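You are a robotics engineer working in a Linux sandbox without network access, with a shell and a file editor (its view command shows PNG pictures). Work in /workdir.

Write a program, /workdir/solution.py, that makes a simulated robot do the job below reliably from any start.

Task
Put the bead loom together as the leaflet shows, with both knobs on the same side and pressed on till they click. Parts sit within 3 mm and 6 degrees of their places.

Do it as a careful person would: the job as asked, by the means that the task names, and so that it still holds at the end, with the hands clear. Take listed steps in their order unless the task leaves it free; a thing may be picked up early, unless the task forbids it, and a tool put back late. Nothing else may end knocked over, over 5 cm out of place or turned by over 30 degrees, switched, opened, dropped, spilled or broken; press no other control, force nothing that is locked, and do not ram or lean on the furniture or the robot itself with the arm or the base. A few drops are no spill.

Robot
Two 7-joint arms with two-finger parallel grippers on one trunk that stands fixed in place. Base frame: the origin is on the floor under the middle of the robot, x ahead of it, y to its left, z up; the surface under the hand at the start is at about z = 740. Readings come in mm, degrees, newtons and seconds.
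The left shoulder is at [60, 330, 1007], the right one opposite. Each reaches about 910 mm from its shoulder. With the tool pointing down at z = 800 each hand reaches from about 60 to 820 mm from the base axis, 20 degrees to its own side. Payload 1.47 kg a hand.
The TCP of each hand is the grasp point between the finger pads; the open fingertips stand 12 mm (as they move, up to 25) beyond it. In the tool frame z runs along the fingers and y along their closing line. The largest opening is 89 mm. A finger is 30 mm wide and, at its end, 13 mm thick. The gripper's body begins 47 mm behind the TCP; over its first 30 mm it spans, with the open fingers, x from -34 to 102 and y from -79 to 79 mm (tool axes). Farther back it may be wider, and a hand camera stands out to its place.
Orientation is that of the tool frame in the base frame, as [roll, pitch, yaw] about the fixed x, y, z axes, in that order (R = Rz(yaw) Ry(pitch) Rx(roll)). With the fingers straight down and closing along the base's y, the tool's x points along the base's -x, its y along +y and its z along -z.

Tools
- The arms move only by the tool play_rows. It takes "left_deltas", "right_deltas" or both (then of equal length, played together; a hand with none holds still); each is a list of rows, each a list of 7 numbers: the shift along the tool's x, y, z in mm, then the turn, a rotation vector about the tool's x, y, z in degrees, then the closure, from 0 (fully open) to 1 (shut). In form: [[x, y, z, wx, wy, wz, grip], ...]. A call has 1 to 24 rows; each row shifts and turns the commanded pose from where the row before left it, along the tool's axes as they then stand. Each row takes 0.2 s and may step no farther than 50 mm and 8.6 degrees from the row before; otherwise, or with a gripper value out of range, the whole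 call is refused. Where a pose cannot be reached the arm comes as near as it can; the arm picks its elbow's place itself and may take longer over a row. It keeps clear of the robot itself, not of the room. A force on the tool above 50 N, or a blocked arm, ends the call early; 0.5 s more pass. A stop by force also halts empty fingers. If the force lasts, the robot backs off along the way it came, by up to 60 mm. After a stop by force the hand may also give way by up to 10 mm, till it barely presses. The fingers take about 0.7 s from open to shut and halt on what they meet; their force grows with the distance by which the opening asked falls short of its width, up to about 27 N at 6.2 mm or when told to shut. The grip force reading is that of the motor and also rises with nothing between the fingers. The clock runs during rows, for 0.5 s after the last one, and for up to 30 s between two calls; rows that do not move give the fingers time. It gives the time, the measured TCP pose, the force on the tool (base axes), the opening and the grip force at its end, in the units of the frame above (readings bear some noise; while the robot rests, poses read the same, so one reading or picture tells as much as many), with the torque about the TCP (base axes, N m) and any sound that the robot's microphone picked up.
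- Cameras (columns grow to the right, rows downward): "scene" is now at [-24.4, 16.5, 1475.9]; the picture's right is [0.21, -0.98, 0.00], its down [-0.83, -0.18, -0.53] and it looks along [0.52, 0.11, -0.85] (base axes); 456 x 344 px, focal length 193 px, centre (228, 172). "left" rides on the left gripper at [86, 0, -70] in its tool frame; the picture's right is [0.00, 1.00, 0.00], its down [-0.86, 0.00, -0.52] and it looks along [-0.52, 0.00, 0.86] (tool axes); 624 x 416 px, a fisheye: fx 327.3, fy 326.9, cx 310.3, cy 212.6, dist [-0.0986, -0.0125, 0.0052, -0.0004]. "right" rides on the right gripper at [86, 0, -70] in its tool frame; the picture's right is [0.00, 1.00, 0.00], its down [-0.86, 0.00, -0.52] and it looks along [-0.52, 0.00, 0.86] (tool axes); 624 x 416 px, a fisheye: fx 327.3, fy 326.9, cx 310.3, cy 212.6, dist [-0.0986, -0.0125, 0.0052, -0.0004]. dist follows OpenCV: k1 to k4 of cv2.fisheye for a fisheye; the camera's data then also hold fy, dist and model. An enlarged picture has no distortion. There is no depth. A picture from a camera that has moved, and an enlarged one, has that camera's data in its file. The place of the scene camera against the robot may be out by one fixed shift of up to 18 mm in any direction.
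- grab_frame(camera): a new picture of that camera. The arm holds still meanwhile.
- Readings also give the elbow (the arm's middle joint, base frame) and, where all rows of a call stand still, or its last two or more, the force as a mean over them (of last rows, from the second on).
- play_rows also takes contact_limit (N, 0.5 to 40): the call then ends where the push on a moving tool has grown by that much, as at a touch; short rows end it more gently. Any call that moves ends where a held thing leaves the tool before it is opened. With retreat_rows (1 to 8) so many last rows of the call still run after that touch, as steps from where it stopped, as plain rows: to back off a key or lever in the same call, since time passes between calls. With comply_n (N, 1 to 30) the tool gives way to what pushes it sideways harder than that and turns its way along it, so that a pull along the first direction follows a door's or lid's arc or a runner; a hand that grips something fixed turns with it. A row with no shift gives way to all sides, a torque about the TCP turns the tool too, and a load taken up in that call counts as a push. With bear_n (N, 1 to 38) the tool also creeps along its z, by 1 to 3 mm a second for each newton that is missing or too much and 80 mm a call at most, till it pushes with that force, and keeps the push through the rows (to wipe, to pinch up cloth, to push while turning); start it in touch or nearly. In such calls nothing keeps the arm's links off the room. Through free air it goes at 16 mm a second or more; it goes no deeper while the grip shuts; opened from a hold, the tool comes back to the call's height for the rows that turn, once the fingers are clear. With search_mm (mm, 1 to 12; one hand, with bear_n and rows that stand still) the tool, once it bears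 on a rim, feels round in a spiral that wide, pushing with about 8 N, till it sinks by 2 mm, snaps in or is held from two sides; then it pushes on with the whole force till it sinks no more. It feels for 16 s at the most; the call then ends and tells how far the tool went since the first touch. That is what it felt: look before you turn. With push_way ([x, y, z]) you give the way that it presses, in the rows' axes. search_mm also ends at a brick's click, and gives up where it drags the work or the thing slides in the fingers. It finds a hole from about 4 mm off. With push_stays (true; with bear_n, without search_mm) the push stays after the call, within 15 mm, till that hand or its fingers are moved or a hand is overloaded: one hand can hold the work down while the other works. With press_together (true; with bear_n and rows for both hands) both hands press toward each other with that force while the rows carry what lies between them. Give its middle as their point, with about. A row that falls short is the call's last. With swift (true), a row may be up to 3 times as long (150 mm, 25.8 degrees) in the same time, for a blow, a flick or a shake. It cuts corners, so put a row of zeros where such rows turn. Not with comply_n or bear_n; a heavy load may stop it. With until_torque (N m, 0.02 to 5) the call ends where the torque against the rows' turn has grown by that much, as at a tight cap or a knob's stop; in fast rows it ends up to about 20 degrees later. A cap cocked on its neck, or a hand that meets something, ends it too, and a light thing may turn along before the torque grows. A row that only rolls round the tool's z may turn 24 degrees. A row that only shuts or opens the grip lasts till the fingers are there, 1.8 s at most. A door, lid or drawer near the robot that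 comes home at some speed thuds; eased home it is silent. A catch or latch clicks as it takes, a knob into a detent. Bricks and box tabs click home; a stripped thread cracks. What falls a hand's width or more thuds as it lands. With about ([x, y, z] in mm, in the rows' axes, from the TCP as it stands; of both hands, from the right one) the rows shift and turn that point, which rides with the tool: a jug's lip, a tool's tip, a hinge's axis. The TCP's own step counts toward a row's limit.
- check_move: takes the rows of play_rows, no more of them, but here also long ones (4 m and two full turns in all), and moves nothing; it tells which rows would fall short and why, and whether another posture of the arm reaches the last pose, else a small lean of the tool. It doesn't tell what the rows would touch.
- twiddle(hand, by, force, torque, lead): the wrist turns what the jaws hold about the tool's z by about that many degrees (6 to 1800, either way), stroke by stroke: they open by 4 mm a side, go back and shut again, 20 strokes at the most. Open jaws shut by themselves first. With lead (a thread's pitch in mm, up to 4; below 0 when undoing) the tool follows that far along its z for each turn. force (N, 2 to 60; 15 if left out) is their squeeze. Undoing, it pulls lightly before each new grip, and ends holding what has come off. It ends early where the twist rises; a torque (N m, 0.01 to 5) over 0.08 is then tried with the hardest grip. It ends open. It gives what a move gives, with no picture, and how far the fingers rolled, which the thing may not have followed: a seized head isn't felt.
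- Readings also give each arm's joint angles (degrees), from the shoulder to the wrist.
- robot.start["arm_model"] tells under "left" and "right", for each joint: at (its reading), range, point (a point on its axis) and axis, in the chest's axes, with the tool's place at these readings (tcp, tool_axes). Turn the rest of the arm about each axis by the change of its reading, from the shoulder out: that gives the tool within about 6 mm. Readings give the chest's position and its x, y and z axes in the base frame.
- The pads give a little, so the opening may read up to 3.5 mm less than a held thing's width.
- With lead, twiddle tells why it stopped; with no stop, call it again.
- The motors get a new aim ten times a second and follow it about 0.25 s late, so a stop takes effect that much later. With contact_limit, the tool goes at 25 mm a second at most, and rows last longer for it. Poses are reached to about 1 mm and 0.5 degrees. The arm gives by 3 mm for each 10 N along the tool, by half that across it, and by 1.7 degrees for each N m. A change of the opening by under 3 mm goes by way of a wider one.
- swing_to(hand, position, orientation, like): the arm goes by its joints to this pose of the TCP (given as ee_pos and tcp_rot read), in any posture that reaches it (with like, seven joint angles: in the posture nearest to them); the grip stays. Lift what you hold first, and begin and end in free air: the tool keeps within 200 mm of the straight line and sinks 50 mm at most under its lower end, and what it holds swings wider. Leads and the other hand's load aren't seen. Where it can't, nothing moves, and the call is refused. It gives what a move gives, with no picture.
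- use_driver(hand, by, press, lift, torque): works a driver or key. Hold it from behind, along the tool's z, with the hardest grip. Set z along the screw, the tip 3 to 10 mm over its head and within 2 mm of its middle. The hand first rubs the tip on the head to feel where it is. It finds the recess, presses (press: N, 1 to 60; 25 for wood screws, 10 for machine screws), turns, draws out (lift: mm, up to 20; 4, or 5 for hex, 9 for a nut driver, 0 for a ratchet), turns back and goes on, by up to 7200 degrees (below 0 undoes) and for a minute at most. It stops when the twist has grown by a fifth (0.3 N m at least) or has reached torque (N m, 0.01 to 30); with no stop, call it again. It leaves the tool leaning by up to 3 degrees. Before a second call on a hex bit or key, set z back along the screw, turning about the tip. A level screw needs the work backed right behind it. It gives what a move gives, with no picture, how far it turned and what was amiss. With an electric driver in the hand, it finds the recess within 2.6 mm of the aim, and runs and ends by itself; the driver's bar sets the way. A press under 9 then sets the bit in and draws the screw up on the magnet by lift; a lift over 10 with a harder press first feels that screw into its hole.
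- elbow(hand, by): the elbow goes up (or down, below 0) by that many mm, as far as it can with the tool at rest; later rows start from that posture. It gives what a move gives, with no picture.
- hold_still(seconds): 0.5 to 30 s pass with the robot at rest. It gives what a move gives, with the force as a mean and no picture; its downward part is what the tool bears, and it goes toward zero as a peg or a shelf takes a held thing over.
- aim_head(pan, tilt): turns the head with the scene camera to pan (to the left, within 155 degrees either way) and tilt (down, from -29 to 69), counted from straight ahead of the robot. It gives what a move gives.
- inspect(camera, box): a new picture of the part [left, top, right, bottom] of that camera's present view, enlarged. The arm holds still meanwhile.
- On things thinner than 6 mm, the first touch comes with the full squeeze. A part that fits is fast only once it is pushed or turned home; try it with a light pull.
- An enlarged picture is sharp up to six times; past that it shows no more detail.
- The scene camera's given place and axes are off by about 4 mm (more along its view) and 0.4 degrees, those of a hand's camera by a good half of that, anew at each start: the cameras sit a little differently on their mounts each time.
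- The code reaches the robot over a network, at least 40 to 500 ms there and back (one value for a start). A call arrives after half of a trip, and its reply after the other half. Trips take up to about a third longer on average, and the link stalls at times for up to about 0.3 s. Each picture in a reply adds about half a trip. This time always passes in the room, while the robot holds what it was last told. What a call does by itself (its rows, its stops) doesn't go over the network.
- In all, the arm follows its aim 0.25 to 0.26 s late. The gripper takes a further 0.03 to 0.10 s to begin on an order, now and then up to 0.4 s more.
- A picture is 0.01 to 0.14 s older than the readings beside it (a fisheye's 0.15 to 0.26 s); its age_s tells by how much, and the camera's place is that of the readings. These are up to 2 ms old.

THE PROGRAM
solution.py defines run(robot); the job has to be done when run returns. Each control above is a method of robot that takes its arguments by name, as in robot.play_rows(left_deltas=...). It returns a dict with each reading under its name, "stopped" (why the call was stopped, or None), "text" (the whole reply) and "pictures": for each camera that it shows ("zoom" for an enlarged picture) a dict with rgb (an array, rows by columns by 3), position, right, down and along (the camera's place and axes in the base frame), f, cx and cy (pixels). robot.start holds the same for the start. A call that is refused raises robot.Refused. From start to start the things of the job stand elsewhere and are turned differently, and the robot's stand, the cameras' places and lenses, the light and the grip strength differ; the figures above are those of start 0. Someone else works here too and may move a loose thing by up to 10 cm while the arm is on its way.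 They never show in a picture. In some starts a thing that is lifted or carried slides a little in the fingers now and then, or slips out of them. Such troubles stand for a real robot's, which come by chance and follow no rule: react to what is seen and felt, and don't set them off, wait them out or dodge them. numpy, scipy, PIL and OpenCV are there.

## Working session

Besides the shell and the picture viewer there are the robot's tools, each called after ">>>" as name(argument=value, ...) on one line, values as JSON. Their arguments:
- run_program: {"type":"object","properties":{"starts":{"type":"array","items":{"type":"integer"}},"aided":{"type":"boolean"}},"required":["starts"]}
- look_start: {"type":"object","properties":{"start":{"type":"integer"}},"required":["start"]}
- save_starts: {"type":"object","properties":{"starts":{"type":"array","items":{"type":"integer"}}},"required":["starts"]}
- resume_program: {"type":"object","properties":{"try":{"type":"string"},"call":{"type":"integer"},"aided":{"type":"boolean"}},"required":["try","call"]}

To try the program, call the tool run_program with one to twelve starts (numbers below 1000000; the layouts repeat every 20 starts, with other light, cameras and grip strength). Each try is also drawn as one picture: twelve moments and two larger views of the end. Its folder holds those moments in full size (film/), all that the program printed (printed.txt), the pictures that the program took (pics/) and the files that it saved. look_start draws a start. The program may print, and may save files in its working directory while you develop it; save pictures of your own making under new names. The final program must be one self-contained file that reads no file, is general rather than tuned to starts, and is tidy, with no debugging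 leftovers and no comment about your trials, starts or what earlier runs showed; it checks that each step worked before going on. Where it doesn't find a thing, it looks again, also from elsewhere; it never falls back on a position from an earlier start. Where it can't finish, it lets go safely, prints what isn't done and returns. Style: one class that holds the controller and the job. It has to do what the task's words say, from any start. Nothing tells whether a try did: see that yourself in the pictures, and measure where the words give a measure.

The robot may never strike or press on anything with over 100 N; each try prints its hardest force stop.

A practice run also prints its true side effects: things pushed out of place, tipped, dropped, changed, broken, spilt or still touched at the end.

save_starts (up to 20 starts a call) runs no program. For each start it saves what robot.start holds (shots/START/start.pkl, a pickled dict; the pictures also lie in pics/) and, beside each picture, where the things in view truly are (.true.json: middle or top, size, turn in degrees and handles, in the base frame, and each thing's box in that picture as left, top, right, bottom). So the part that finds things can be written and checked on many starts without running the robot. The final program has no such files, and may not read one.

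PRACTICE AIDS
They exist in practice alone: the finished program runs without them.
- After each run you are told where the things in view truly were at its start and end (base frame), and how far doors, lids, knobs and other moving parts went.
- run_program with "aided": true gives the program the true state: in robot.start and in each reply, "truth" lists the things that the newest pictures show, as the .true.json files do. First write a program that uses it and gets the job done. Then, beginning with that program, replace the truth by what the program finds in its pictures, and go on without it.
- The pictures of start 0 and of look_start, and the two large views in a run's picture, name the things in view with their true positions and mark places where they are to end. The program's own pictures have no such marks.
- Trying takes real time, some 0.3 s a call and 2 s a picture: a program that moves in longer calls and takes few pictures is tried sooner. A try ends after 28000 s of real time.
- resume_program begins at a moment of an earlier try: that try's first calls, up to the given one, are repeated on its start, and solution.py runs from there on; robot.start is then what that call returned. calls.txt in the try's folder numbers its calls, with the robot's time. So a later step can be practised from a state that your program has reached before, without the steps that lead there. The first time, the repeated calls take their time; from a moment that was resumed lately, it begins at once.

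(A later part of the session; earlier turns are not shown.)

```bash
cd /workdir; wc -l src/*.py; cat src/a_head.py src/b_forms.py
```

```text
  182 src/a_head.py
  134 src/b_forms.py
  229 src/c_vision.py
  151 src/d_motion.py
  145 src/e_look.py
   84 src/f_plan.py
  218 src/g_job.py
 1143 total
"""Puts the bead loom together in the leaflet's order: pot, sides, rollers, knobs, combs.

Poses are 4 x 4 matrices in the base frame, in mm and degrees. Each part is found by its
colour and measured by fitting the edges of its known shape to the hand cameras' pictures.
"""
from itertools import permutations, product
from types import SimpleNamespace

import cv2
import numpy as np
from scipy.spatial.transform import Rotation


# Poses

def shift(x=0.0, y=0.0, z=0.0):
    pose = np.eye(4)
    pose[:3, 3] = x, y, z
    return pose


def turn(x=0.0, y=0.0, z=0.0):
    """The turn by a rotation vector in degrees."""
    pose = np.eye(4)
    pose[:3, :3] = cv2.Rodrigues(np.radians([x, y, z]))[0]
    return pose


def motion(step):
    return shift(*step[:3]) @ turn(*step[3:])


def step_of(pose):
    return np.r_[pose[:3, 3], Rotation.from_matrix(pose[:3, :3]).as_rotvec(degrees=True)]


def inv(pose):
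    return np.linalg.inv(pose)


def moved(pose, points):
    return points @ pose[:3, :3].T + pose[:3, 3]


def norm(vectors):
    return np.linalg.norm(vectors, axis=-1)


def unit(vectors):
    return vectors / np.maximum(norm(vectors), 1e-9)[..., None]


def wrap(angle):
    return (angle + 180.0) % 360.0 - 180.0


def bearing(vectors):
    return np.degrees(np.arctan2(vectors[..., 1], vectors[..., 0]))


# Shapes

def rectangle(x0, x1, y0, y1):
    return [(x0, y0), (x1, y0), (x1, y1), (x0, y1)]


def circle(radius, count=48):
    angles = np.arange(count) * 2 * np.pi / count
    return radius * np.c_[np.cos(angles), np.sin(angles)]


def mirrored(half):
    return half + [(-x, y) for x, y in reversed(half)]


def solid(outline, span=None, frame=np.eye(4), holes=(), seen=True):
    """An anticlockwise outline, drawn out along z over span, or without span spun round its second axis."""
    loops = [np.array(outline, float)] + [np.array(hole, float)[::-1] for hole in holes]
    filled = loops if span else [np.vstack([loops[0], loops[0][::-1] * (-1, 1)])]
    corner = filled[0].min(0) - 35
    cell = max(0.25, np.ptp(filled[0], axis=0).max() / 700)
    mask = np.zeros(np.ceil((filled[0].max(0) + 35 - corner) / cell).astype(int)[::-1], np.uint8)
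    cv2.fillPoly(mask, [np.round((loop - corner) / cell * 16).astype(np.int32) for loop in filled], 1, shift=4)
    field = (cv2.distanceTransform(1 - mask, cv2.DIST_L2, 5) - cv2.distanceTransform(mask, cv2.DIST_L2, 5)) * cell
    return SimpleNamespace(loops=loops, span=span, frame=frame, back=inv(frame), corner=corner, cell=cell,
                           field=field, seen=seen)


def block(x0, x1, y0, y1, z0, z1, seen=True):
    return solid(rectangle(x0, x1, y0, y1), (z0, z1), seen=seen)


def solid_distance(body, points):
    local = moved(body.back, points)
    flat = local[:, :2] if body.span else np.c_[np.hypot(local[:, 0], local[:, 1]), local[:, 2]]
    index = np.clip((flat - body.corner) / body.cell, 0, np.array(body.field.shape[::-1]) - 1)
    column, row = np.round(index).astype(int).T
    across = body.field[row, column]
    if not body.span:
        return across
    along = np.maximum(body.span[0] - local[:, 2], local[:, 2] - body.span[1])
    return np.hypot(np.maximum(across, 0), np.maximum(along, 0)) + np.minimum(np.maximum(across, along), 0)


def solid_edges(body, spacing):
    """Samples of the outward edges: point, tangent and the normals of the two faces that meet there."""
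    samples = []

    def line(start, end, first, second):
        length = norm(end - start)
        count = max(1, round(length / spacing))
        for share in (np.arange(count) + 0.75) / (count + 0.5):
            samples.append([start + share * (end - start), (end - start) / length, first, second])

    up = np.array([0.0, 0.0, 1.0])
    rays = np.c_[circle(1.0), np.zeros(48)]
    flanks = unit(rays + np.roll(rays, 1, 0))
    for number, loop in enumerate(body.loops):
        ways = unit(np.roll(loop, -1, 0) - loop)
        outs = np.c_[ways[:, 1], -ways[:, 0]]
        for here, there, way, out, before in zip(loop, np.roll(loop, -1, 0), ways, outs, np.roll(outs, 1, 0)):
            convex = before @ way < -1e-6
            if body.span:
                low, high = body.span
                line(np.r_[here, high], np.r_[there, high], np.r_[out, 0], up)
                if number == 0:
                    line(np.r_[here, low], np.r_[there, low], np.r_[out, 0], -up)
                if convex:
                    line(np.r_[here, low], np.r_[here, high], np.r_[out, 0], np.r_[before, 0])
            elif here[0] > 0:
                for ray, flank, following in zip(rays, flanks, np.roll(flanks, -1, 0)):
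                    start = here[0] * ray + here[1] * up
                    if convex:
                        samples.append([start, np.cross(up, ray), out[0] * ray + out[1] * up,
                                        before[0] * ray + before[1] * up])
                    if out[0] > 0.8 and norm(there - here) > 2:
                        line(start, there[0] * ray + there[1] * up, out[0] * flank + out[1] * up,
                             out[0] * following + out[1] * up)
    samples = np.array(samples) @ body.frame[:3, :3].T
    samples[:, 0] += body.frame[:3, 3]
    return samples


def shape(bodies, spacing, **traits):
    """A thing's form, made of solids, with sample points on its edges, within it and just around it."""
    edges = [solid_edges(body, spacing) for body in bodies]
    points = np.vstack(edges)[:, 0]
    low, high = points.min(0), points.max(0)
    form = SimpleNamespace(bodies=bodies, points=points, low=low, high=high, middle=(low + high) / 2,
                           radius=norm(high - low) / 2, pieces=[samples[:, 0] for samples in edges],
                           edges=np.vstack([samples for samples, body in zip(edges, bodies) if body.seen]), **traits)
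    cloud = np.random.default_rng(0).uniform(low - 8, high + 8, (6000, 3))
    depth = distance(form, np.eye(4), cloud)
    form.core = cloud[(depth < -1.5) & (depth > -9)][:70]
    form.halo = cloud[(depth > 3) & (depth < 8)][:90]
    return form


def distance(form, pose, points, within=30.0):
    """Signed distances of points from a form; those beyond `within` read as that."""
    local = (points - pose[:3, 3]) @ pose[:3, :3]
    near = np.flatnonzero(((local > form.low - within) & (local < form.high + within)).all(1))
    result = np.full(len(points), within)
    for body in form.bodies if len(near) else ():
        result[near] = np.minimum(result[near], solid_distance(body, local[near]))
    return result


def gap(these, those, within=30.0):
    """The least distance between two lists of (form, pose)."""
    least = within
    for (form, pose), (other, place) in product(these, those):
        if norm(moved(pose, form.middle) - moved(place, other.middle)) < form.radius + other.radius + least:
            least = min(distance(form, pose, moved(place, other.points), max(least, 1.0)).min(),
                        distance(other, place, moved(pose, form.points), max(least, 1.0)).min(), least)
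    return least


def lowest(form, pose):
    return (form.points @ pose[2, :3]).min() + pose[2, 3]


DOWN = turn(y=180)
STAND = turn(x=90)
ACROSS = turn(z=90) @ STAND
SIGN = {"left": 1, "right": -1}
OTHER = {"left": "right", "right": "left"}
WIDEST = 89.0
SLACK = 13.0
LENS = shift(86, 0, -70) @ turn(y=-31.2)
RESTING = (8, 8, 0.1, 0.1, 0.1, 8)
COUNTS = {"leaflet": 1, "cup": 1, "board": 1, "pot": 1, "side": 2, "knob": 2, "comb": 2, "roller": 2}
STATIONS = [[(470, 330, 270), (470, 120, 90)], [(380, 300, 180), (600, 200, 180)], [(520, 480, 90), (330, 80, 200)]]

POCKETS = [rectangle(x - 18.35, x + 18.35, y - 6.4, y + 6.4) for x, y in product((-75.1, 75.1), (-38, 38))]
SIDE_HALF = [(57.5, 0), (57.5, -8.3), (58.7, -9.5), (91.3, -9.5), (92.5, -8.3), (92.5, 0), (136, 0), (136, 49),
             (127.3, 49), (125.2, 46), (125.2, 31.8), (113.7, 31.8), (113.7, 46), (104, 64), (98.2, 64),
             (96.9, 62.5), (96.9, 52), (83.7, 52), (83.7, 62.5), (82.1, 64), (74, 64), (56, 20)]
ROLLER_HALF = [(0, -46.5), (4, -46.5), (5, -45.5), (5, -31.3), (10.2, -31.3), (11, -30.5), (11, 30.5), (10.2, 31.3),
               (5, 31.3), (5, 56), (3.6, 58.5), (0, 58.5)]
KNOB_HALF = [(0, 14), (5.2, 14), (5.2, 1), (6.2, 0), (13.3, 0), (16, 2.7), (16, 16.2), (14.2, 18), (0, 18)]
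UPRIGHT = np.eye(4)

# stances: the ways a thing can lie, with the height of what it lies on; twins: poses with nearly the same outline.
FORMS = {
    "leaflet": shape([solid([(-97, 0), (97, 0), (0, 265)], (-210, 210), ACROSS)], 8.0,
                     colours=["paper"], stances=[(UPRIGHT, 0)], twins=[]),
    "cup": shape([solid([(0, 0), (30, 0), (44, 100), (0, 100)])], 12.0,
                 colours=["orange"], stances=[(UPRIGHT, 0)], twins=[]),
    "board": shape([solid(rectangle(-140, 140, -54, 54), (0, 14), holes=[circle(24.8)] + POCKETS)], 3.0,
                   colours=["wood", "pale"], stances=[(UPRIGHT, 0)], twins=[]),
    "pot": shape([solid([(0, 0), (22.5, 0), (24, 1.5), (24, 33), (23, 34), (0, 34)]),
                  solid([(0, 33), (20.5, 33), (20.5, 34.1), (0, 34.1)])], 4.0,
                 colours=["green"], stances=[(UPRIGHT, 0), (STAND, 0)], twins=[shift(z=34) @ DOWN]),
    "side": shape([solid(mirrored(SIDE_HALF), (-6, 6), STAND)], 2.5,
                  colours=["yellow"], stances=[(UPRIGHT, 1), (STAND, 0)], twins=[]),
    "roller": shape([solid(ROLLER_HALF, None, turn(y=90))], 4.0,
                    colours=["wood"], stances=[(UPRIGHT, 10), (UPRIGHT, 0)], twins=[DOWN]),
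    "knob": shape([solid(KNOB_HALF)], 3.0,
                  colours=["red"], stances=[(UPRIGHT, 0), (STAND, 0)], twins=[shift(z=18) @ DOWN]),
    "comb": shape([solid(mirrored([(31.5, 0), (31.5, 8), (48, 8), (48, 24)]), (-6, 6), STAND),
                   block(-29, 29, -3, 3, 24, 29, seen=False)], 2.0,
                  colours=["blue"], stances=[(UPRIGHT, 0), (STAND, 0)], twins=[shift(z=29) @ DOWN]),
    "stand": shape([block(-52, 52, -50, 50, 0, 6), block(-46, -33, -50, 50, 6, 23.5), block(33, 46, -50, 50, 6, 23.5)],
                   4.0, colours=["pale", "wood"], stances=[(UPRIGHT, 0)], twins=[turn(z=90)]),
}
# The leaflet has the floor's colour, so it is known by the foot of its front against the table.
FORMS["leaflet"].core = np.array([(x, 0.37 * z - 97, z) for x in range(-200, 201, 40) for z in (5, 12, 25, 60)])
FORMS["leaflet"].halo = np.array([(x, y, 0) for x in range(-200, 201, 80) for y in (-104, -115, -140)]
                                 + [(x * end, -88, 8) for x in range(216, 260, 4) for end in (-1, 1)])
# The cup's lid is white, so it is known by its foot.
FORMS["cup"].core = FORMS["cup"].core[FORMS["cup"].core[:, 2] < 40]
FINGER = shape([solid(mirrored([(16, -42), (16, -2.3), (13.7, 0)]), (-13, 0), STAND),
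                solid([(0, -97), (41, -97), (41, -56), (14, -40), (0, -40)], (-15, 15), ACROSS)], 4.0)
PALM = shape([solid(mirrored([(37, -152), (37, -110), (27, -43)]), (-53, 53), STAND),
              solid([(30, -135), (111, -88), (99, -63), (75, -76), (30, -110)], (-13, 13), STAND),
              block(-57, -30, -15, 15, -118, -81), solid(circle(50, 8), (-300, -152))], 8.0)


def fingertip(opening):
    """How far the fingertips stand beyond the TCP."""
    return np.sqrt(55 ** 2 - (opening / 2 - 9) ** 2) - 29.7


def gripper(tool, opening):
    finger = shift(0, opening / 2, fingertip(opening))
    return [(FINGER, tool @ finger), (FINGER, tool @ turn(z=180) @ finger), (PALM, tool)]


def yaw_of(tools):
    """How far tools are turned about the vertical from DOWN."""
    return np.degrees(np.arctan2(-tools[..., 1, 0] - tools[..., 0, 1], tools[..., 1, 1] - tools[..., 0, 0]))


def lean_of(tool):
    return step_of(turn(z=-yaw_of(tool)) @ tool @ DOWN)[3:]


def wrist_of(hand, tools):
    """The wrist's place as seen from the shoulder."""
    return tools[..., :3, 3] - 247 * tools[..., :3, 2] - (60, 330 * SIGN[hand], 1007)


def strain(hand, tools):
    """A rough measure of how awkward tool poses are for an arm: 0 is easy, 10 is out of reach."""
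    wrist, axis = wrist_of(hand, tools), tools[..., :3, 2]
    span = norm(wrist - 76 * unit(wrist - (wrist * axis).sum(-1)[..., None] * axis))
    roll = np.abs(wrap(180 + SIGN[hand] * (yaw_of(tools) - bearing(wrist))))
    return (np.interp(span, (170, 250, 330, 520, 610, 632, 645), (10, 2, 0, 0, 1.5, 3, 10))
            + np.interp(roll, (60, 140, 180), (0, 0.5, 2.5)) + np.interp(wrist[..., 0], (-20, 60, 160), (10, 2, 0))
            + np.interp(axis[..., 2], (-1, -0.6, -0.3, 0.1), (0, 0.8, 2.5, 10)))


def grips_of(form, pinches):
    """Ways to hold a part: the tool in the part's frame, the width between the pads, and a cost.

    A pinch is a frame whose y is the closing line, a width, and a test for the (x, z) where both pads can bear.
    """
    tools, widths, costs = [], [], []
    patch = np.array([(x, 0, z) for x in np.arange(-60.0, 61, 1.5) for z in np.arange(-60.0, 61, 1.5)])
    for frame, width, bears in pinches:
        face = patch[bears(patch[:, 0], patch[:, 2])]
        for angle, depth, aside in product(range(0, 360, 15), (3, 6.5, 10, 14, 20, 27), (-10, -5, 0, 5, 10)):
            pad = turn(y=angle) @ shift(aside, 0, depth)
            x, _, z = moved(inv(pad), face).T
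            under = (np.abs(x) < 15) & (z < -1) & (z > -40)
            if under.sum() > 4:
                spread = min(np.hypot(x[under].std(), z[under].std()), 14)
                lever = abs(moved(inv(frame), form.middle)[0] - face[under, 0].mean())
                cost = (lever + 25) / (4 * spread + 1) + 4 / min(1 - z[under].mean(), 15) + abs(x[under].mean()) / 20
                tools += [frame @ pad @ shift(z=-fingertip(width)) @ turn(z=flip) for flip in (0, 180)]
                widths += [width] * 2
                costs += [cost] * 2
    return SimpleNamespace(tools=np.array(tools), widths=np.array(widths), costs=np.array(costs) - min(costs))


def face_test(form, frame):
    return lambda x, z: distance(form, inv(frame), np.c_[x, 0 * x, z]) < 0


def equip(kind, symmetries, pinches):
    FORMS[kind].symmetries, FORMS[kind].grips = np.array(symmetries), grips_of(FORMS[kind], pinches)


SPINS = range(0, 360, 15)
equip("pot", [turn(z=angle) for angle in SPINS], [(shift(z=17), 48, lambda x, z: (x == 0) & (abs(z) < 16))])
equip("knob", [turn(z=angle) for angle in SPINS], [(shift(z=9.5), 32, lambda x, z: (x == 0) & (abs(z) < 7))])
equip("roller", [turn(x=angle) for angle in SPINS], [(UPRIGHT, 22, lambda x, z: (z == 0) & (abs(x) < 30))])
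equip("side", [UPRIGHT, turn(z=180)],
      [(frame, 12, face_test(FORMS["side"], frame)) for frame in (shift(0, 0, 10), shift(66, 0, 28), shift(100, 0, 35))]
      + [(shift(0, 0, 10) @ STAND, 20, lambda x, z: (abs(x) < 55) & (abs(z) < 6))])
equip("comb", [UPRIGHT, turn(z=180)],
      [(frame, 12, face_test(FORMS["comb"], frame)) for frame in (shift(0, 0, 14), shift(32, 0, 16))]
      + [(shift(40, 0, 16) @ STAND, 16, lambda x, z: (abs(x) < 8) & (abs(z) < 6))])
```

```bash
cd /workdir; cat src/c_vision.py src/d_motion.py
```

```text
# Pictures

# Logarithms of red over green and of blue over green, counted from those of the table top.
HUES = {"table": (0, 0), "paper": (0.11, -0.11), "pale": (0.19, -0.25), "wood": (0.33, -0.42), "yellow": (0.28, -0.9),
        "orange": (0.8, -0.7), "red": (0.95, -0.02), "blue": (-0.2, 0.55), "green": (-0.35, -0.35)}
HIDDEN = len(HUES)


def project(view, points, camera=None):
    """Pixels of points; those behind the camera land far outside the picture."""
    camera = view.camera if camera is None else camera
    right, down, along = camera[:3, :3].T @ (points.reshape(-1, 3) - camera[:3, 3]).T
    scale = 1 / np.maximum(along, 1e-3)
    if view.bend is not None:
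        radius = np.sqrt(right * right + down * down) + 1e-6
        angle = np.arctan(radius * scale)
        scale = angle * np.polyval(view.bend, angle * angle) / radius
    pixels = np.stack([right * scale, down * scale], -1) * view.focal + view.centre
    return pixels.reshape(points.shape[:-1] + (2,))


def lookup(image, pixels):
    """An image's values at pixels; outside it, those of its border."""
    column = np.clip(pixels[..., 0] + 0.5, 0, image.shape[1] - 1).astype(int)
    row = np.clip(pixels[..., 1] + 0.5, 0, image.shape[0] - 1).astype(int)
    return image[row, column]


def chroma(rgb):
    return np.log((rgb[..., [0, 2]] + 4) / (rgb[..., 1:2] + 4))


def view_of(picture):
    axes = np.array([picture["right"], picture["down"], picture["along"]]).T
    camera = shift(*picture["position"])
    camera[:3, :3] = Rotation.from_matrix(axes).as_matrix()
    fisheye = picture.get("model") == "fisheye"
    return SimpleNamespace(rgb=cv2.GaussianBlur(picture["rgb"].astype(np.float32), (0, 0), 0.7), camera=camera,
                           focal=np.array([picture["f"], picture["fy" if fisheye else "f"]]),
                           centre=np.array([picture["cx"], picture["cy"]]) - 0.5,
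                           bend=np.r_[np.flip(picture["dist"]), 1] if fisheye else None)


def colour_labels(rgb, tint):
    """Each pixel's index in HUES; HIDDEN where it is black. The pot's picture of beads counts as green."""
    hues = chroma(rgb) - tint
    labels = np.argmin([((hues - hue) ** 2).sum(-1) for hue in HUES.values()], axis=0).astype(np.uint8)
    labels[(rgb.max(-1) < 0.4 * np.median(rgb.max(-1))) & (labels < 3) | (rgb.max(-1) < 20)] = HIDDEN
    green = list(HUES).index("green")
    for contour in cv2.findContours(np.uint8(labels == green), cv2.RETR_EXTERNAL, cv2.CHAIN_APPROX_SIMPLE)[0]:
        cv2.fillConvexPoly(labels, cv2.convexHull(contour), green)
    labels[[0, -1]] = labels[:, [0, -1]] = HIDDEN
    return labels


def has_colour(labels, form):
    return np.isin(labels, [list(HUES).index(colour) for colour in form.colours])


def covered_by(view, clouds):
    """The pixels within the convex hulls of some clouds of points."""
    mask = np.zeros(view.rgb.shape[:2], np.uint8)
    for points in clouds:
        points = points[(points - view.camera[:3, 3]) @ view.camera[:3, 2] > 20]
        if len(points) > 2:
            pixels = np.round(np.clip(project(view, points), -9000, 9000)).astype(np.int32)
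            cv2.fillConvexPoly(mask, cv2.convexHull(pixels), 1)
    return cv2.dilate(mask, np.ones((5, 5))) > 0


def evidence(view, form, known):
    """For each pixel: 1 if it may show the form, -1 if it shows something else, 0 if that cannot be told."""
    own = has_colour(view.labels, form)
    values = np.where(own, 1.0, np.where(view.labels <= 1, -1.0, -0.4)).astype(np.float32)
    values[view.labels == HIDDEN] = 0
    for other, pose in view.blockers + known:
        covered = covered_by(view, [moved(pose, piece) for piece in other.pieces])
        if other is FORMS["leaflet"] or other is FINGER or other is PALM:
            values[covered] = 0
        else:
            values[covered & has_colour(view.labels, other)] = 0
    values = cv2.GaussianBlur(values, (0, 0), 1.0)
    values[[0, -1]] = values[:, [0, -1]] = 0
    return values


def table_top(views, height):
    """Spots 8 mm apart on the table before the robot. The floor beyond it loses its colour in the views."""
    grid = np.stack(np.meshgrid(np.arange(100, 1100, 8.0), np.arange(-900, 900, 8.0), [height]), -1)[:, :, 0]
    labels = np.array([lookup(view.labels, project(view, grid)) for view in views])
    bare = cv2.erode(np.uint8((labels == 0).sum(0) > (labels == 1).sum(0)), np.ones((3, 3)))
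    rim = max(cv2.findContours(bare, cv2.RETR_EXTERNAL, cv2.CHAIN_APPROX_SIMPLE)[0], key=cv2.contourArea)
    spots = grid[cv2.fillConvexPoly(np.zeros_like(bare), cv2.convexHull(rim), 1) > 0]
    for view in views:
        view.labels[(view.labels < 3) & ~covered_by(view, [spots])] = 0
    return spots[:, :2]


def agreement(views, images, form, poses):
    """For each pose, how well the form fills its colour in the views without being lost in it."""
    points = np.vstack([form.core, form.halo]) @ poses[:, :3, :3].transpose(0, 2, 1) + poses[:, None, :3, 3]
    values = np.array([lookup(image, project(view, points)) for view, image in zip(views, images)])
    core, halo = values[..., :len(form.core)], values[..., len(form.core):]
    return (core.mean(2).sum(0) - 0.7 * np.maximum(halo, 0).mean(2).sum(0)) / (np.abs(core).mean(2).sum(0) + 0.5)


def scattered(form, poses, axes, noise, random):
    """The poses, each shifted and turned at random by about `noise`, six numbers in the given axes."""
    heart, steps = form.core.mean(0), random.normal(size=(len(poses), 6)) * noise
    result = poses.copy()
    result[:, :3, :3] = Rotation.from_rotvec(steps[:, 3:] @ axes.T, degrees=True).as_matrix() @ poses[:, :3, :3]
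    result[:, :3, 3] += steps[:, :3] @ axes.T + (poses - result)[:, :3, :3] @ heart
    return result


def guesses(views, images, form, stance, spots, random):
    """Random poses in a stance that put some of the form over a spot where its colour shows."""
    spots = np.c_[spots, np.full(len(spots), moved(stance, form.core)[:, 2].mean())]
    values = np.array([lookup(image, project(view, spots)) for view, image in zip(views, images)])
    spots = spots[values.sum(0) > 0.25 * np.abs(values).sum(0) + 0.2]
    count = int(np.clip(8 * len(spots), 200, 1500)) if len(spots) else 0
    poses = np.tile(stance, (count, 1, 1))
    for pose in poses:
        pose[:] = turn(z=random.uniform(0, 360)) @ pose
        pose[:2, 3] += (random.choice(spots) - moved(pose, random.choice(form.core)))[:2]
    return poses


def search(views, images, form, poses, axes, noise, random):
    """Breeds from some poses the one that agrees best with the colours, and gives its score too."""
    for spread in (1.0, 0.7, 0.5, 0.35, 0.25, 0.15, 0.1):
        best = poses[np.argsort(-agreement(views, images, form, poses))[:int(4 + 30 * spread)]]
        poses = np.vstack([best, scattered(form, np.repeat(best, 13, 0), axes, spread * np.array(noise), random)])
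    scores = agreement(views, images, form, poses)
    return poses[scores.argmax()], scores.max()


def visible_edges(view, form, pose, others):
    """The edge samples that the view should show: outlines and sharp creases with nothing before them."""
    edges = form.edges @ pose[:3, :3].T
    points = edges[:, 0] + pose[:3, 3]
    sight = unit(view.camera[:3, 3] - points)
    first, second = (edges[:, 2] * sight).sum(1), (edges[:, 3] * sight).sum(1)
    crease = (first > 0.15) & (second > 0.15) & ((edges[:, 2] * edges[:, 3]).sum(1) < 0.5)
    pixels = project(view, points)
    inside = ((pixels > 4) & (pixels < np.array(view.rgb.shape[1::-1]) - 5)).all(1)
    chosen = np.flatnonzero(((first * second < 0) | crease) & inside)
    room = norm(view.camera[:3, 3] - points[chosen])[:, None]
    ranges = np.hstack([np.minimum(np.geomspace(1.5, 130, 22), room - 40),
                        np.maximum(room - np.linspace(50, 150, 8), 1.5)])
    starts = points[chosen] + 0.7 * unit(edges[chosen, 2] + edges[chosen, 3])
    rays = (starts[:, None] + ranges[..., None] * sight[chosen, None]).reshape(-1, 3)
    free = distance(form, pose, rays, 1.0) > -0.1
    for other, place in view.blockers + others:
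        free &= distance(other, place, rays, 2.0) > np.minimum(0.3 + 0.02 * ranges.ravel(), 1.5)
    return form.edges[chosen[free.reshape(-1, 30).all(1)]]


def match_edges(view, form, pose, edges, reach):
    """Looks across each edge sample, about reach mm either way, for the form's edge in the picture.

    Offsets are shares of that reach; slopes tell how they change as the points move in the base frame.
    """
    points = moved(pose, edges[:, 0])
    pixels = project(view, points)
    along = unit(project(view, moved(pose, edges[:, 0] + 0.5 * edges[:, 1])) - pixels)
    across = along[:, ::-1] * (1, -1)
    outward = project(view, moved(pose, edges[:, 0] + 0.5 * (edges[:, 2] + edges[:, 3]))) - pixels
    across *= np.where((across * outward).sum(1) < 0, -1, 1)[:, None]
    slopes = ((project(view, points + 0.1 * np.eye(3)[:, None]) - pixels) * across).sum(-1).T / 0.1
    span = max(reach * np.median(norm(slopes)), 2 + reach / 2)
    offsets = np.linspace(-span - 1, span + 1, 41)
    line = pixels[:, None] + offsets[:, None] * across[:, None]
    profile = sum(cv2.remap(view.rgb, (line + aside * along[:, None]).astype(np.float32), None, cv2.INTER_CUBIC,
                            borderMode=cv2.BORDER_REPLICATE) for aside in (-1, 0, 1)) / 3
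    contrast = norm(np.gradient(profile, offsets, axis=1))
    owned = has_colour(lookup(view.labels, line - 2.5 * across[:, None]), form)
    peak = (contrast >= np.roll(contrast, 1, 1)) & (contrast >= np.roll(contrast, -1, 1)) & (np.abs(offsets) < span)
    merit = contrast * peak * np.where(owned, 1, 0.2) * np.exp(-(offsets / span) ** 2)
    rows, best = np.arange(len(edges)), np.clip(merit.argmax(1), 1, 39)
    before, top, after = (contrast[rows, best + step] for step in (-1, 0, 1))
    fraction = np.clip(0.5 * (before - after) / np.minimum(before - 2 * top + after, -1e-6), -1, 1)
    offset = offsets[best] + fraction * (offsets[1] - offsets[0])
    found = (top > 2.5) & peak[rows, best]
    return SimpleNamespace(view=view, points=points[found], slopes=slopes[found] / span, offsets=offset[found] / span,
                           owned=owned[rows, best][found], count=len(edges))


def matches_of(views, form, pose, others, reach):
    shown = [(view, visible_edges(view, form, pose, others)) for view in views]
    return [match_edges(view, form, pose, edges, reach) for view, edges in shown if len(edges)]


def effects(match, frame):
    """How the matched edges move for each mm and degree that the thing moves in the frame's axes."""
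    turning = np.radians(np.cross(match.points - frame[:3, 3], match.slopes))
    return np.hstack([match.slopes @ frame[:3, :3], turning @ frame[:3, :3]])


def adjusted(step, play, rows, matches):
    """One round of least squares in which wrong matches count for little and the step stays within about `play`."""
    offsets = np.concatenate([match.offsets for match in matches])
    trust = np.concatenate([np.where(match.owned, 400, 80) / max(match.count, 25) for match in matches])
    rows, play, change = np.vstack(rows), np.array(play, float), np.zeros(len(step))
    for scale in (1.0, 0.5, 0.35, 0.25, 0.25):
        weights = trust / (1 + ((offsets - rows @ change) / scale) ** 2)
        change = np.linalg.solve((rows.T * weights) @ rows + np.diag(play ** -2),
                                 rows.T @ (weights * offsets) - step / play ** 2)
    return step + change


def fit(views, form, pose, frame, play, others, reaches=(7, 4, 2, 1, 0.6)):
    """Fits a pose to the views' edges. It may move by about `play`, six numbers in the frame's axes.

    Gives the pose, the share of its edges that the pictures bear out, and the number of edges in view.
    """
    step, fitted = np.zeros(6), pose
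    for reach in reaches:
        matches = matches_of(views, form, fitted, others, reach)
        if not matches:
            return SimpleNamespace(pose=pose, share=0.0, count=0)
        step = adjusted(step, play, [effects(match, frame @ shift(*step[:3])) for match in matches], matches)
        fitted = frame @ motion(step) @ inv(frame) @ pose
    matches = matches_of(views, form, fitted, others, 0.8)
    count = sum(match.count for match in matches)
    good = sum((match.owned & (np.abs(match.offsets) < 0.6)).sum() for match in matches)
    return SimpleNamespace(pose=fitted, share=good / (count + 3), count=count)


class LoomBuilder:
    """Drives the robot and does the job. A step that goes wrong raises RuntimeError and is tried anew."""

    def __init__(self, robot):
        self.robot = robot
        self.reading = robot.start
        self.aim = {hand: self.tool(hand) for hand in SIGN}
        self.asked = {hand: WIDEST for hand in SIGN}
        self.held = {hand: None for hand in SIGN}
        self.mount = {hand: np.eye(4) for hand in SIGN}
        self.tint = {}
        self.table = 740.0
        self.spots = None
        self.things = []
        self.board = None
        self.slots = []
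        self.shunned = []
        self.random = np.random.default_rng(0)

    # Readings and the room

    def tool(self, hand):
        pose = shift(*self.reading[hand + "_ee_pos"])
        pose[:3, :3] = Rotation.from_euler("xyz", self.reading[hand + "_tcp_rot"], degrees=True).as_matrix()
        return pose

    def width(self, hand):
        return self.reading[hand + "_grip_width"]

    def load(self, hand, tool):
        """The shapes that move with a hand."""
        part = self.held[hand]
        return gripper(tool, self.width(hand)) + ([(part.form, tool @ part.in_tool)] if part else [])

    def obstacles(self, *without):
        skipped = [id(thing) for thing in without + tuple(self.held.values())]
        return [(thing.form, thing.pose) for thing in self.things if id(thing) not in skipped]

    def clearance(self, shapes, obstacles):
        return min(gap(shapes, obstacles), min(lowest(*item) for item in shapes) - self.table)

    # Moving

    def rows(self, hand, poses):
        closure = 1 - self.asked[hand] / WIDEST
        return [[*map(float, step_of(inv(before) @ after)), float(closure)]
                for before, after in zip([self.aim[hand]] + poses, poses)]

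    def note(self, reply):
        self.reading = reply
        for hand, part in self.held.items():
            if part:
                part.pose = self.tool(hand) @ part.in_tool
        return reply["stopped"]

    def play(self, hand, poses, **options):
        """Runs through the poses, one a row, and tells why it stopped early, if it did."""
        for first in range(0, len(poses), 24):
            batch = poses[first:first + 24]
            stopped = self.note(self.robot.play_rows(**{hand + "_deltas": self.rows(hand, batch)}, **options))
            self.aim[hand] = self.tool(hand) if stopped else batch[-1]
            if stopped:
                return stopped
        return None

    def spaced(self, hand, poses, stride, swivel=7.0):
        """Fills in the way through the poses with steps of at most stride mm and swivel degrees."""
        steps = []
        for before, after in zip([self.aim[hand]] + poses, poses):
            step = step_of(inv(before) @ after)
            count = int(max(norm(step[:3]) / stride, norm(step[3:]) / swivel, 0.001) + 0.999)
            steps += [before @ motion(step * (index + 1) / count) for index in range(count)]
        return steps

    def glide(self, hand, goal, stride=15.0, **options):
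        """Goes straight to a pose nearby."""
        return self.play(hand, self.spaced(hand, [goal], stride, min(stride, 7.0)), **options)

    def swing(self, hand, goal, like=None):
        angles = Rotation.from_matrix(goal[:3, :3]).as_euler("xyz", degrees=True)
        like = self.reading[hand + "_joint angles"] if like is None else like
        try:
            stopped = self.note(self.robot.swing_to(hand=hand, position=goal[:3, 3].tolist(),
                                                    orientation=angles.tolist(), like=[float(q) for q in like]))
        except self.robot.Refused:
            return False
        self.aim[hand] = self.tool(hand) if stopped else goal
        return not stopped

    def set_opening(self, hand, opening):
        self.asked[hand] = opening
        self.play(hand, [self.aim[hand]])

    def reachable(self, hand, poses):
        chosen = poses[::-1][::-(-len(poses) // 24)][::-1]
        try:
            return "fall short" not in self.robot.check_move(**{hand + "_deltas": self.rows(hand, chosen)})["text"]
        except self.robot.Refused:
            return False

    def route(self, hand, goal, spin, bow, margin):
        """Poses from the hand's aim to the goal, raised as far as is needed to clear everything, or None."""
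        start = self.aim[hand]
        yaw, lean, last_lean = yaw_of(start), lean_of(start), lean_of(goal)
        way = goal[:3, 3] - start[:3, 3]
        count = int(max((norm(way) + abs(bow)) / 20, (abs(spin) + norm(last_lean - lean)) / 6)) + 1
        obstacles = self.obstacles() + self.load(OTHER[hand], self.tool(OTHER[hand]))
        poses, lifts = [], []
        for share in np.linspace(0, 1, count + 1):
            pose = (shift(*start[:3, 3] + share * way + (bow * np.sin(np.pi * share), 0, 0))
                    @ turn(z=yaw + share * spin) @ turn(*lean + share * (last_lean - lean)) @ DOWN)
            lift = 0.0
            while (short := margin - self.clearance(self.load(hand, shift(z=lift) @ pose), obstacles)) > 0:
                lift += max(short, 4.0 + lift / 8)
                if pose[2, 3] + lift > self.table + 420:
                    return None
            poses.append(pose)
            lifts.append(lift)
        apart = np.abs(np.subtract.outer(np.arange(count + 1), np.arange(count + 1)))
        lifts = (np.array(lifts) - 12 * np.maximum(apart - 1, 0)).max(1)
        return [shift(z=lift) @ pose for lift, pose in zip(lifts, poses)] + [goal]

    def travel(self, hand, goal, then=()):
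        """Takes a hand round everything to the goal, in a posture from which it also reaches the poses in `then`."""
        side, start = SIGN[hand], self.aim[hand]
        sweep = wrap(bearing(wrist_of(hand, goal)) - bearing(wrist_of(hand, start)))
        roll = self.reading[hand + "_joint angles"][6]
        spins = wrap(yaw_of(goal) - yaw_of(start)) + np.array([0, -360, 360])
        spins = sorted(spins, key=lambda spin: abs(roll + side * (spin - sweep)))[:2]
        for bow, spin in product((0, 120, -120), spins):
            if abs(roll + side * (spin - sweep)) > 230:
                continue
            poses = self.route(hand, goal, spin, bow, 14.0 if self.held[hand] else 25.0)
            if poses and self.reachable(hand, poses + list(then)):
                if self.held[hand]:
                    steps = self.spaced(hand, poses, 21.0)
                else:
                    steps = self.spaced(hand, poses, 40.0, 8.0)
                stopped = self.play(hand, steps + [goal] * 2)
                if stopped or norm(self.tool(hand)[:3, 3] - goal[:3, 3]) > 8:
                    raise RuntimeError(f"the {hand} hand did not arrive ({stopped})")
                return True
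        return False

    def park(self, hand):
        """Takes a hand out to its own side, above everything."""
        side = SIGN[hand]
        goal = shift(400, 460 * side, self.table + 280) @ turn(z=180) @ DOWN
        if norm(self.aim[hand][:3, 3] - goal[:3, 3]) > 5 and not self.travel(hand, goal):
            raise RuntimeError(f"the {hand} hand found no way out")
```

```bash
cd /workdir; cat src/e_look.py src/f_plan.py
```

```text
    # Looking

    def shoot(self, hand, *things):
        """A view by a hand's camera: the whole of it, or enlarged to some things."""
        if things:
            wide = view_of(self.robot.start["pictures"][hand])
            points = np.vstack([moved(thing.pose, thing.form.points) for thing in things])
            size = np.array(wide.rgb.shape[1::-1])
            pixels = np.clip(project(wide, points, self.tool(hand) @ LENS @ turn(z=90)), 0, size)
            half = np.clip(np.ptp(pixels, axis=0).max() / 2 + 25, 70, size.min() / 2)
            middle = np.clip((pixels.min(0) + pixels.max(0)) / 2, half, size - half)
            box = np.r_[middle - half, middle + half].astype(int).tolist()
            view = view_of(self.robot.inspect(camera=hand, box=box)["pictures"]["zoom"])
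        else:
            view = view_of(self.robot.grab_frame(camera=hand)["pictures"][hand])
        if hand not in self.tint:
            self.tint[hand] = np.median(chroma(view.rgb[60:260, 180:440]), axis=(0, 1))
        view.hand, view.lens, view.given = hand, self.tool(hand) @ LENS, view.camera
        view.labels = colour_labels(view.rgb, self.tint[hand])
        view.blockers = [item for side in SIGN for item in gripper(self.tool(side), self.width(side))]
        self.remount([view])
        return view

    def remount(self, views):
        for view in views:
            view.camera = view.lens @ self.mount[view.hand] @ inv(view.lens) @ view.given

    def look_at(self, hand, point, away, yaw, tilt=-31.0):
        """Points a camera at a point from some mm away, tilted from straight down, with about the given yaw."""
        yaws = yaw + np.arange(-180, 180, 20)
        tools = np.array([shift(*point) @ turn(z=angle) @ DOWN @ turn(y=tilt) @ shift(z=-away) @ inv(LENS)
                          for angle in yaws])
        obstacles = self.obstacles() + self.load(OTHER[hand], self.tool(OTHER[hand]))
        costs = strain(hand, tools) + np.abs(yaws - yaw) / 40
        free = [tools[index] for index in np.argsort(costs)
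                if costs[index] < 7 and self.clearance(self.load(hand, tools[index]), obstacles) > 25]
        return any(self.travel(hand, tool) for tool in free[:4])

    def others_than(self, thing):
        return [(other.form, other.pose) for other in self.things if other is not thing]

    def measure(self, thing, views, play=RESTING):
        """Fits a thing, and a loose one's twins, near its pose. Takes the pose over if the pictures bear it out."""
        frame = shift(*moved(thing.pose, thing.form.middle))
        fits = [fit(views, thing.form, thing.pose @ twin, frame, play, self.others_than(thing))
                for twin in [UPRIGHT] + ([] if thing.slot else thing.form.twins)]
        best = max(fits, key=lambda result: (result.share - (0.15 if result is fits[0] else 0.3)) * result.count)
        if best.share > 0.45:
            self.relocate(thing, best.pose)
        return best.share > 0.45

    def relocate(self, thing, pose):
        if thing is self.board:
            for part in self.things:
                if part.slot:
                    part.pose = pose @ inv(thing.pose) @ part.pose
        thing.pose = pose

    def find(self, kind, views, spots):
        """Searches the views for a thing of a kind that is not yet known, and adds it."""
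        form, known = FORMS[kind], self.others_than(None)
        images = [evidence(view, form, known) for view in views]
        noise = (3 + form.radius / 8,) * 2 + (0, 0, 0, 14)
        found = []
        for rank, (stance, height) in enumerate(form.stances):
            stance = shift(z=self.table + height - lowest(form, stance)) @ stance
            for _ in range(3):
                poses = guesses(views, images, form, stance, spots, self.random)
                if not len(poses):
                    break
                pose, score = search(views, images, form, poses, np.eye(3), noise, self.random)
                fits = [fit(views, form, pose @ twin, shift(*moved(pose, form.middle)), RESTING, known, (5, 3, 1.5))
                        for twin in [UPRIGHT] + form.twins]
                best = max(fits, key=lambda one: (one.share - (0.1 if one is fits[0] else 0.3)) * one.count)
                if score > 0.3 and (best.share > 0.3 or kind == "cup"):
                    found.append((score + best.share - 0.1 * rank, best.pose))
                    break
        if found:
            self.add(kind, max(found, key=lambda item: item[0])[1])
        return bool(found)

    def add(self, kind, pose):
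        self.things.append(SimpleNamespace(kind=kind, form=FORMS[kind], pose=pose, slot=None, in_tool=None))

    def all_of(self, kind):
        return [thing for thing in self.things if thing.kind == kind]

    def missing(self):
        return [kind for kind, count in COUNTS.items() for _ in range(count - len(self.all_of(kind)))]

    def overview(self, stations):
        """Whole views from high above some stations on the left half of the table, and likewise on the right."""
        views = []
        for hand, side in SIGN.items():
            self.set_opening(hand, WIDEST)
            for x, y, yaw in stations:
                if self.look_at(hand, (x, y * side, self.table), 430, yaw * side, 0):
                    views.append(self.shoot(hand))
            self.park(hand)
        return views

    def survey(self):
        """Looks the table over, from further stations if need be, till every thing is known."""
        views = []
        for stations in STATIONS:
            views += self.overview(stations)
            self.spots = table_top(views, self.table)
            for kind in self.missing():
                self.find(kind, views, self.spots)
            if set(self.missing()) <= {"cup"}:
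                break
        return views

    def add_stands(self):
        """The sides stand in a rest and the rollers lie in a cradle, each midway between its two parts."""
        for kind in ("side", "roller"):
            poses = [part.pose for part in self.all_of(kind)]
            if len(poses) == 2 and norm(poses[0][:3, 3] - poses[1][:3, 3]) < 75:
                x, y, _ = (poses[0][:3, 3] + poses[1][:3, 3]) / 2
                self.add("stand", shift(x, y, self.table) @ turn(z=bearing(poses[0][:, 0])))

    def calibrate(self):
        """Views the board from several sides to learn how the cameras sit on their mounts and how high the table is."""
        views, board = [], self.board
        for hand, side in SIGN.items():
            for yaw, tilt in ((70, -45), (160, 15), (250, -45), (290, 0)):
                if self.look_at(hand, moved(board.pose, board.form.middle), 250, yaw * side, tilt):
                    views.append(self.shoot(hand, board))
            self.park(hand)
        step, start = np.zeros(18), board.pose
        for reach in (8, 5, 3, 2, 1, 0.6, 0.6):
            matches = matches_of(views, board.form, board.pose, self.others_than(board), reach)
            rows = [np.hstack([effects(match, start)]
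                              + [-effects(match, match.view.lens) * (match.view.hand == hand) for hand in SIGN])
                    for match in matches]
            step = adjusted(step, (10, 10, 2, 0.05, 0.05, 10) + (3, 3, 3, 0.3, 0.3, 0.3) * 2, rows, matches)
            board.pose = start @ motion(step[:6])
            self.mount = {"left": motion(step[6:12]), "right": motion(step[12:])}
            self.remount(views)
        rise, self.table = board.pose[2, 3] - self.table, board.pose[2, 3]
        for thing in self.things:
            if thing is not board:
                thing.pose = shift(z=rise) @ thing.pose
        return self.measure(board, views)

    # Planning

    def effort(self, hand, tools):
        """The strain of tool poses, raised near those where this hand has failed before."""
        costs = strain(hand, tools)
        for failed, tool in self.shunned:
            if failed == hand:
                alike = (tools[..., :3, :3] * tool[:3, :3]).sum((-1, -2)) > 2.7
                costs = costs + 2.5 * (alike & (norm(tools[..., :3, 3] - tool[:3, 3]) < 80))
        return costs

    def stage(self, form, grips, pose, obstacles, margin=2.5):
        """The tool poses at which a part in a pose could be held, for each grip and symmetry, with their costs."""
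        tools = (pose @ form.symmetries)[None] @ grips.tools[:, None]
        tips = tools[..., 2, 3] + tools[..., 2, 2] * fingertip(grips.widths)[:, None] - 13.7 * np.abs(tools[..., 2, 0])
        costs = np.array([np.where(tips > self.table + 1.2, self.effort(hand, tools), np.inf) for hand in SIGN])
        return SimpleNamespace(tools=tools, costs=costs, obstacles=obstacles, margin=margin,
                               checked=np.zeros(tools.shape[:2], bool))

    def crowding(self, tool, width, stage):
        """The cost of how near things the opened gripper comes on its way in; infinite if it would touch."""
        least = 10.0
        if min(lowest(*item) for item in gripper(tool, width)) < self.table + 1.2:
            return np.inf
        for back in (0, 18, 40):
            least = gap(gripper(tool @ shift(z=-back), width + SLACK), stage.obstacles, least)
            if least < stage.margin:
                return np.inf
        return (10 - least) / 10

    def plans(self, form, grips, stages, handicaps=(0, 0), limit=14.0):
        """Yields ways to hold a part through all stages, the cheapest first. Collisions are checked as needed."""
        base = grips.costs + np.array(handicaps, float)[:, None]
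        suits = {}
        while True:
            totals = base + sum(stage.costs.min(2) for stage in stages)
            arm, grip = np.unravel_index(totals.argmin(), totals.shape)
            if totals[arm, grip] > limit:
                return
            if grip not in suits:
                opened = gripper(grips.tools[grip], grips.widths[grip] + SLACK)
                suits[grip] = len(grips.tools) == 1 or gap(opened, [(form, UPRIGHT)], 4.0) > 3
                base[:, grip] += 0 if suits[grip] else np.inf
                continue
            chosen = [(stage, stage.costs[arm, grip].argmin()) for stage in stages]
            unchecked = [(stage, index) for stage, index in chosen if not stage.checked[grip, index]]
            for stage, index in unchecked[:1]:
                stage.checked[grip, index] = True
                stage.costs[:, grip, index] += self.crowding(stage.tools[grip, index], grips.widths[grip], stage)
            if not unchecked:
                yield SimpleNamespace(cost=totals[arm, grip], hand=list(SIGN)[arm], width=grips.widths[grip],
                                      grip=grips.tools[grip], tools=[stage.tools[grip, index] for stage, index in chosen])
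                base[arm, grip] = np.inf

    def only(self, hand):
        return [0 if side == hand else np.inf for side in SIGN]

    def slot_pose(self, slot):
        return (slot.host.part if slot.host and slot.host.part else self.board).pose @ (
            slot.local if not slot.host or slot.host.part else slot.host.local @ slot.local)

    def slot_stage(self, part, slot, grips):
        """The stage at which a part is set into a slot. A knob needs the other hand to hold its roller."""
        stage = self.stage(part.form, grips, self.slot_pose(slot), self.obstacles(part), 1.5)
        if slot.host:
            holds = self.slot_pose(slot.host) @ turn(z=180) @ DOWN @ shift(z=-15)
            stage.costs += np.array([self.effort(OTHER[hand], holds) for hand in SIGN])[:, None, None]
        return stage

    def direct_plan(self, part, slot):
        grips = part.form.grips
        stages = [self.stage(part.form, grips, part.pose, self.obstacles(part)), self.slot_stage(part, slot, grips)]
        return next(self.plans(part.form, grips, stages), None)

    def pairing(self, slots):
        """The loose parts in the order that suits some slots of one kind best, and the cost of that."""
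        parts = [part for part in self.all_of(slots[0].kind) if not part.slot]
        plans = [[self.direct_plan(part, slot) for slot in slots] for part in parts]
        costs = [[plan.cost if plan else 20 for plan in row] for row in plans]
        orders = [(sum(costs[index][place] for place, index in enumerate(order)), order)
                  for order in permutations(range(len(parts)), min(len(parts), len(slots)))]
        cost, order = min(orders)
        return [parts[index] for index in order], cost
```

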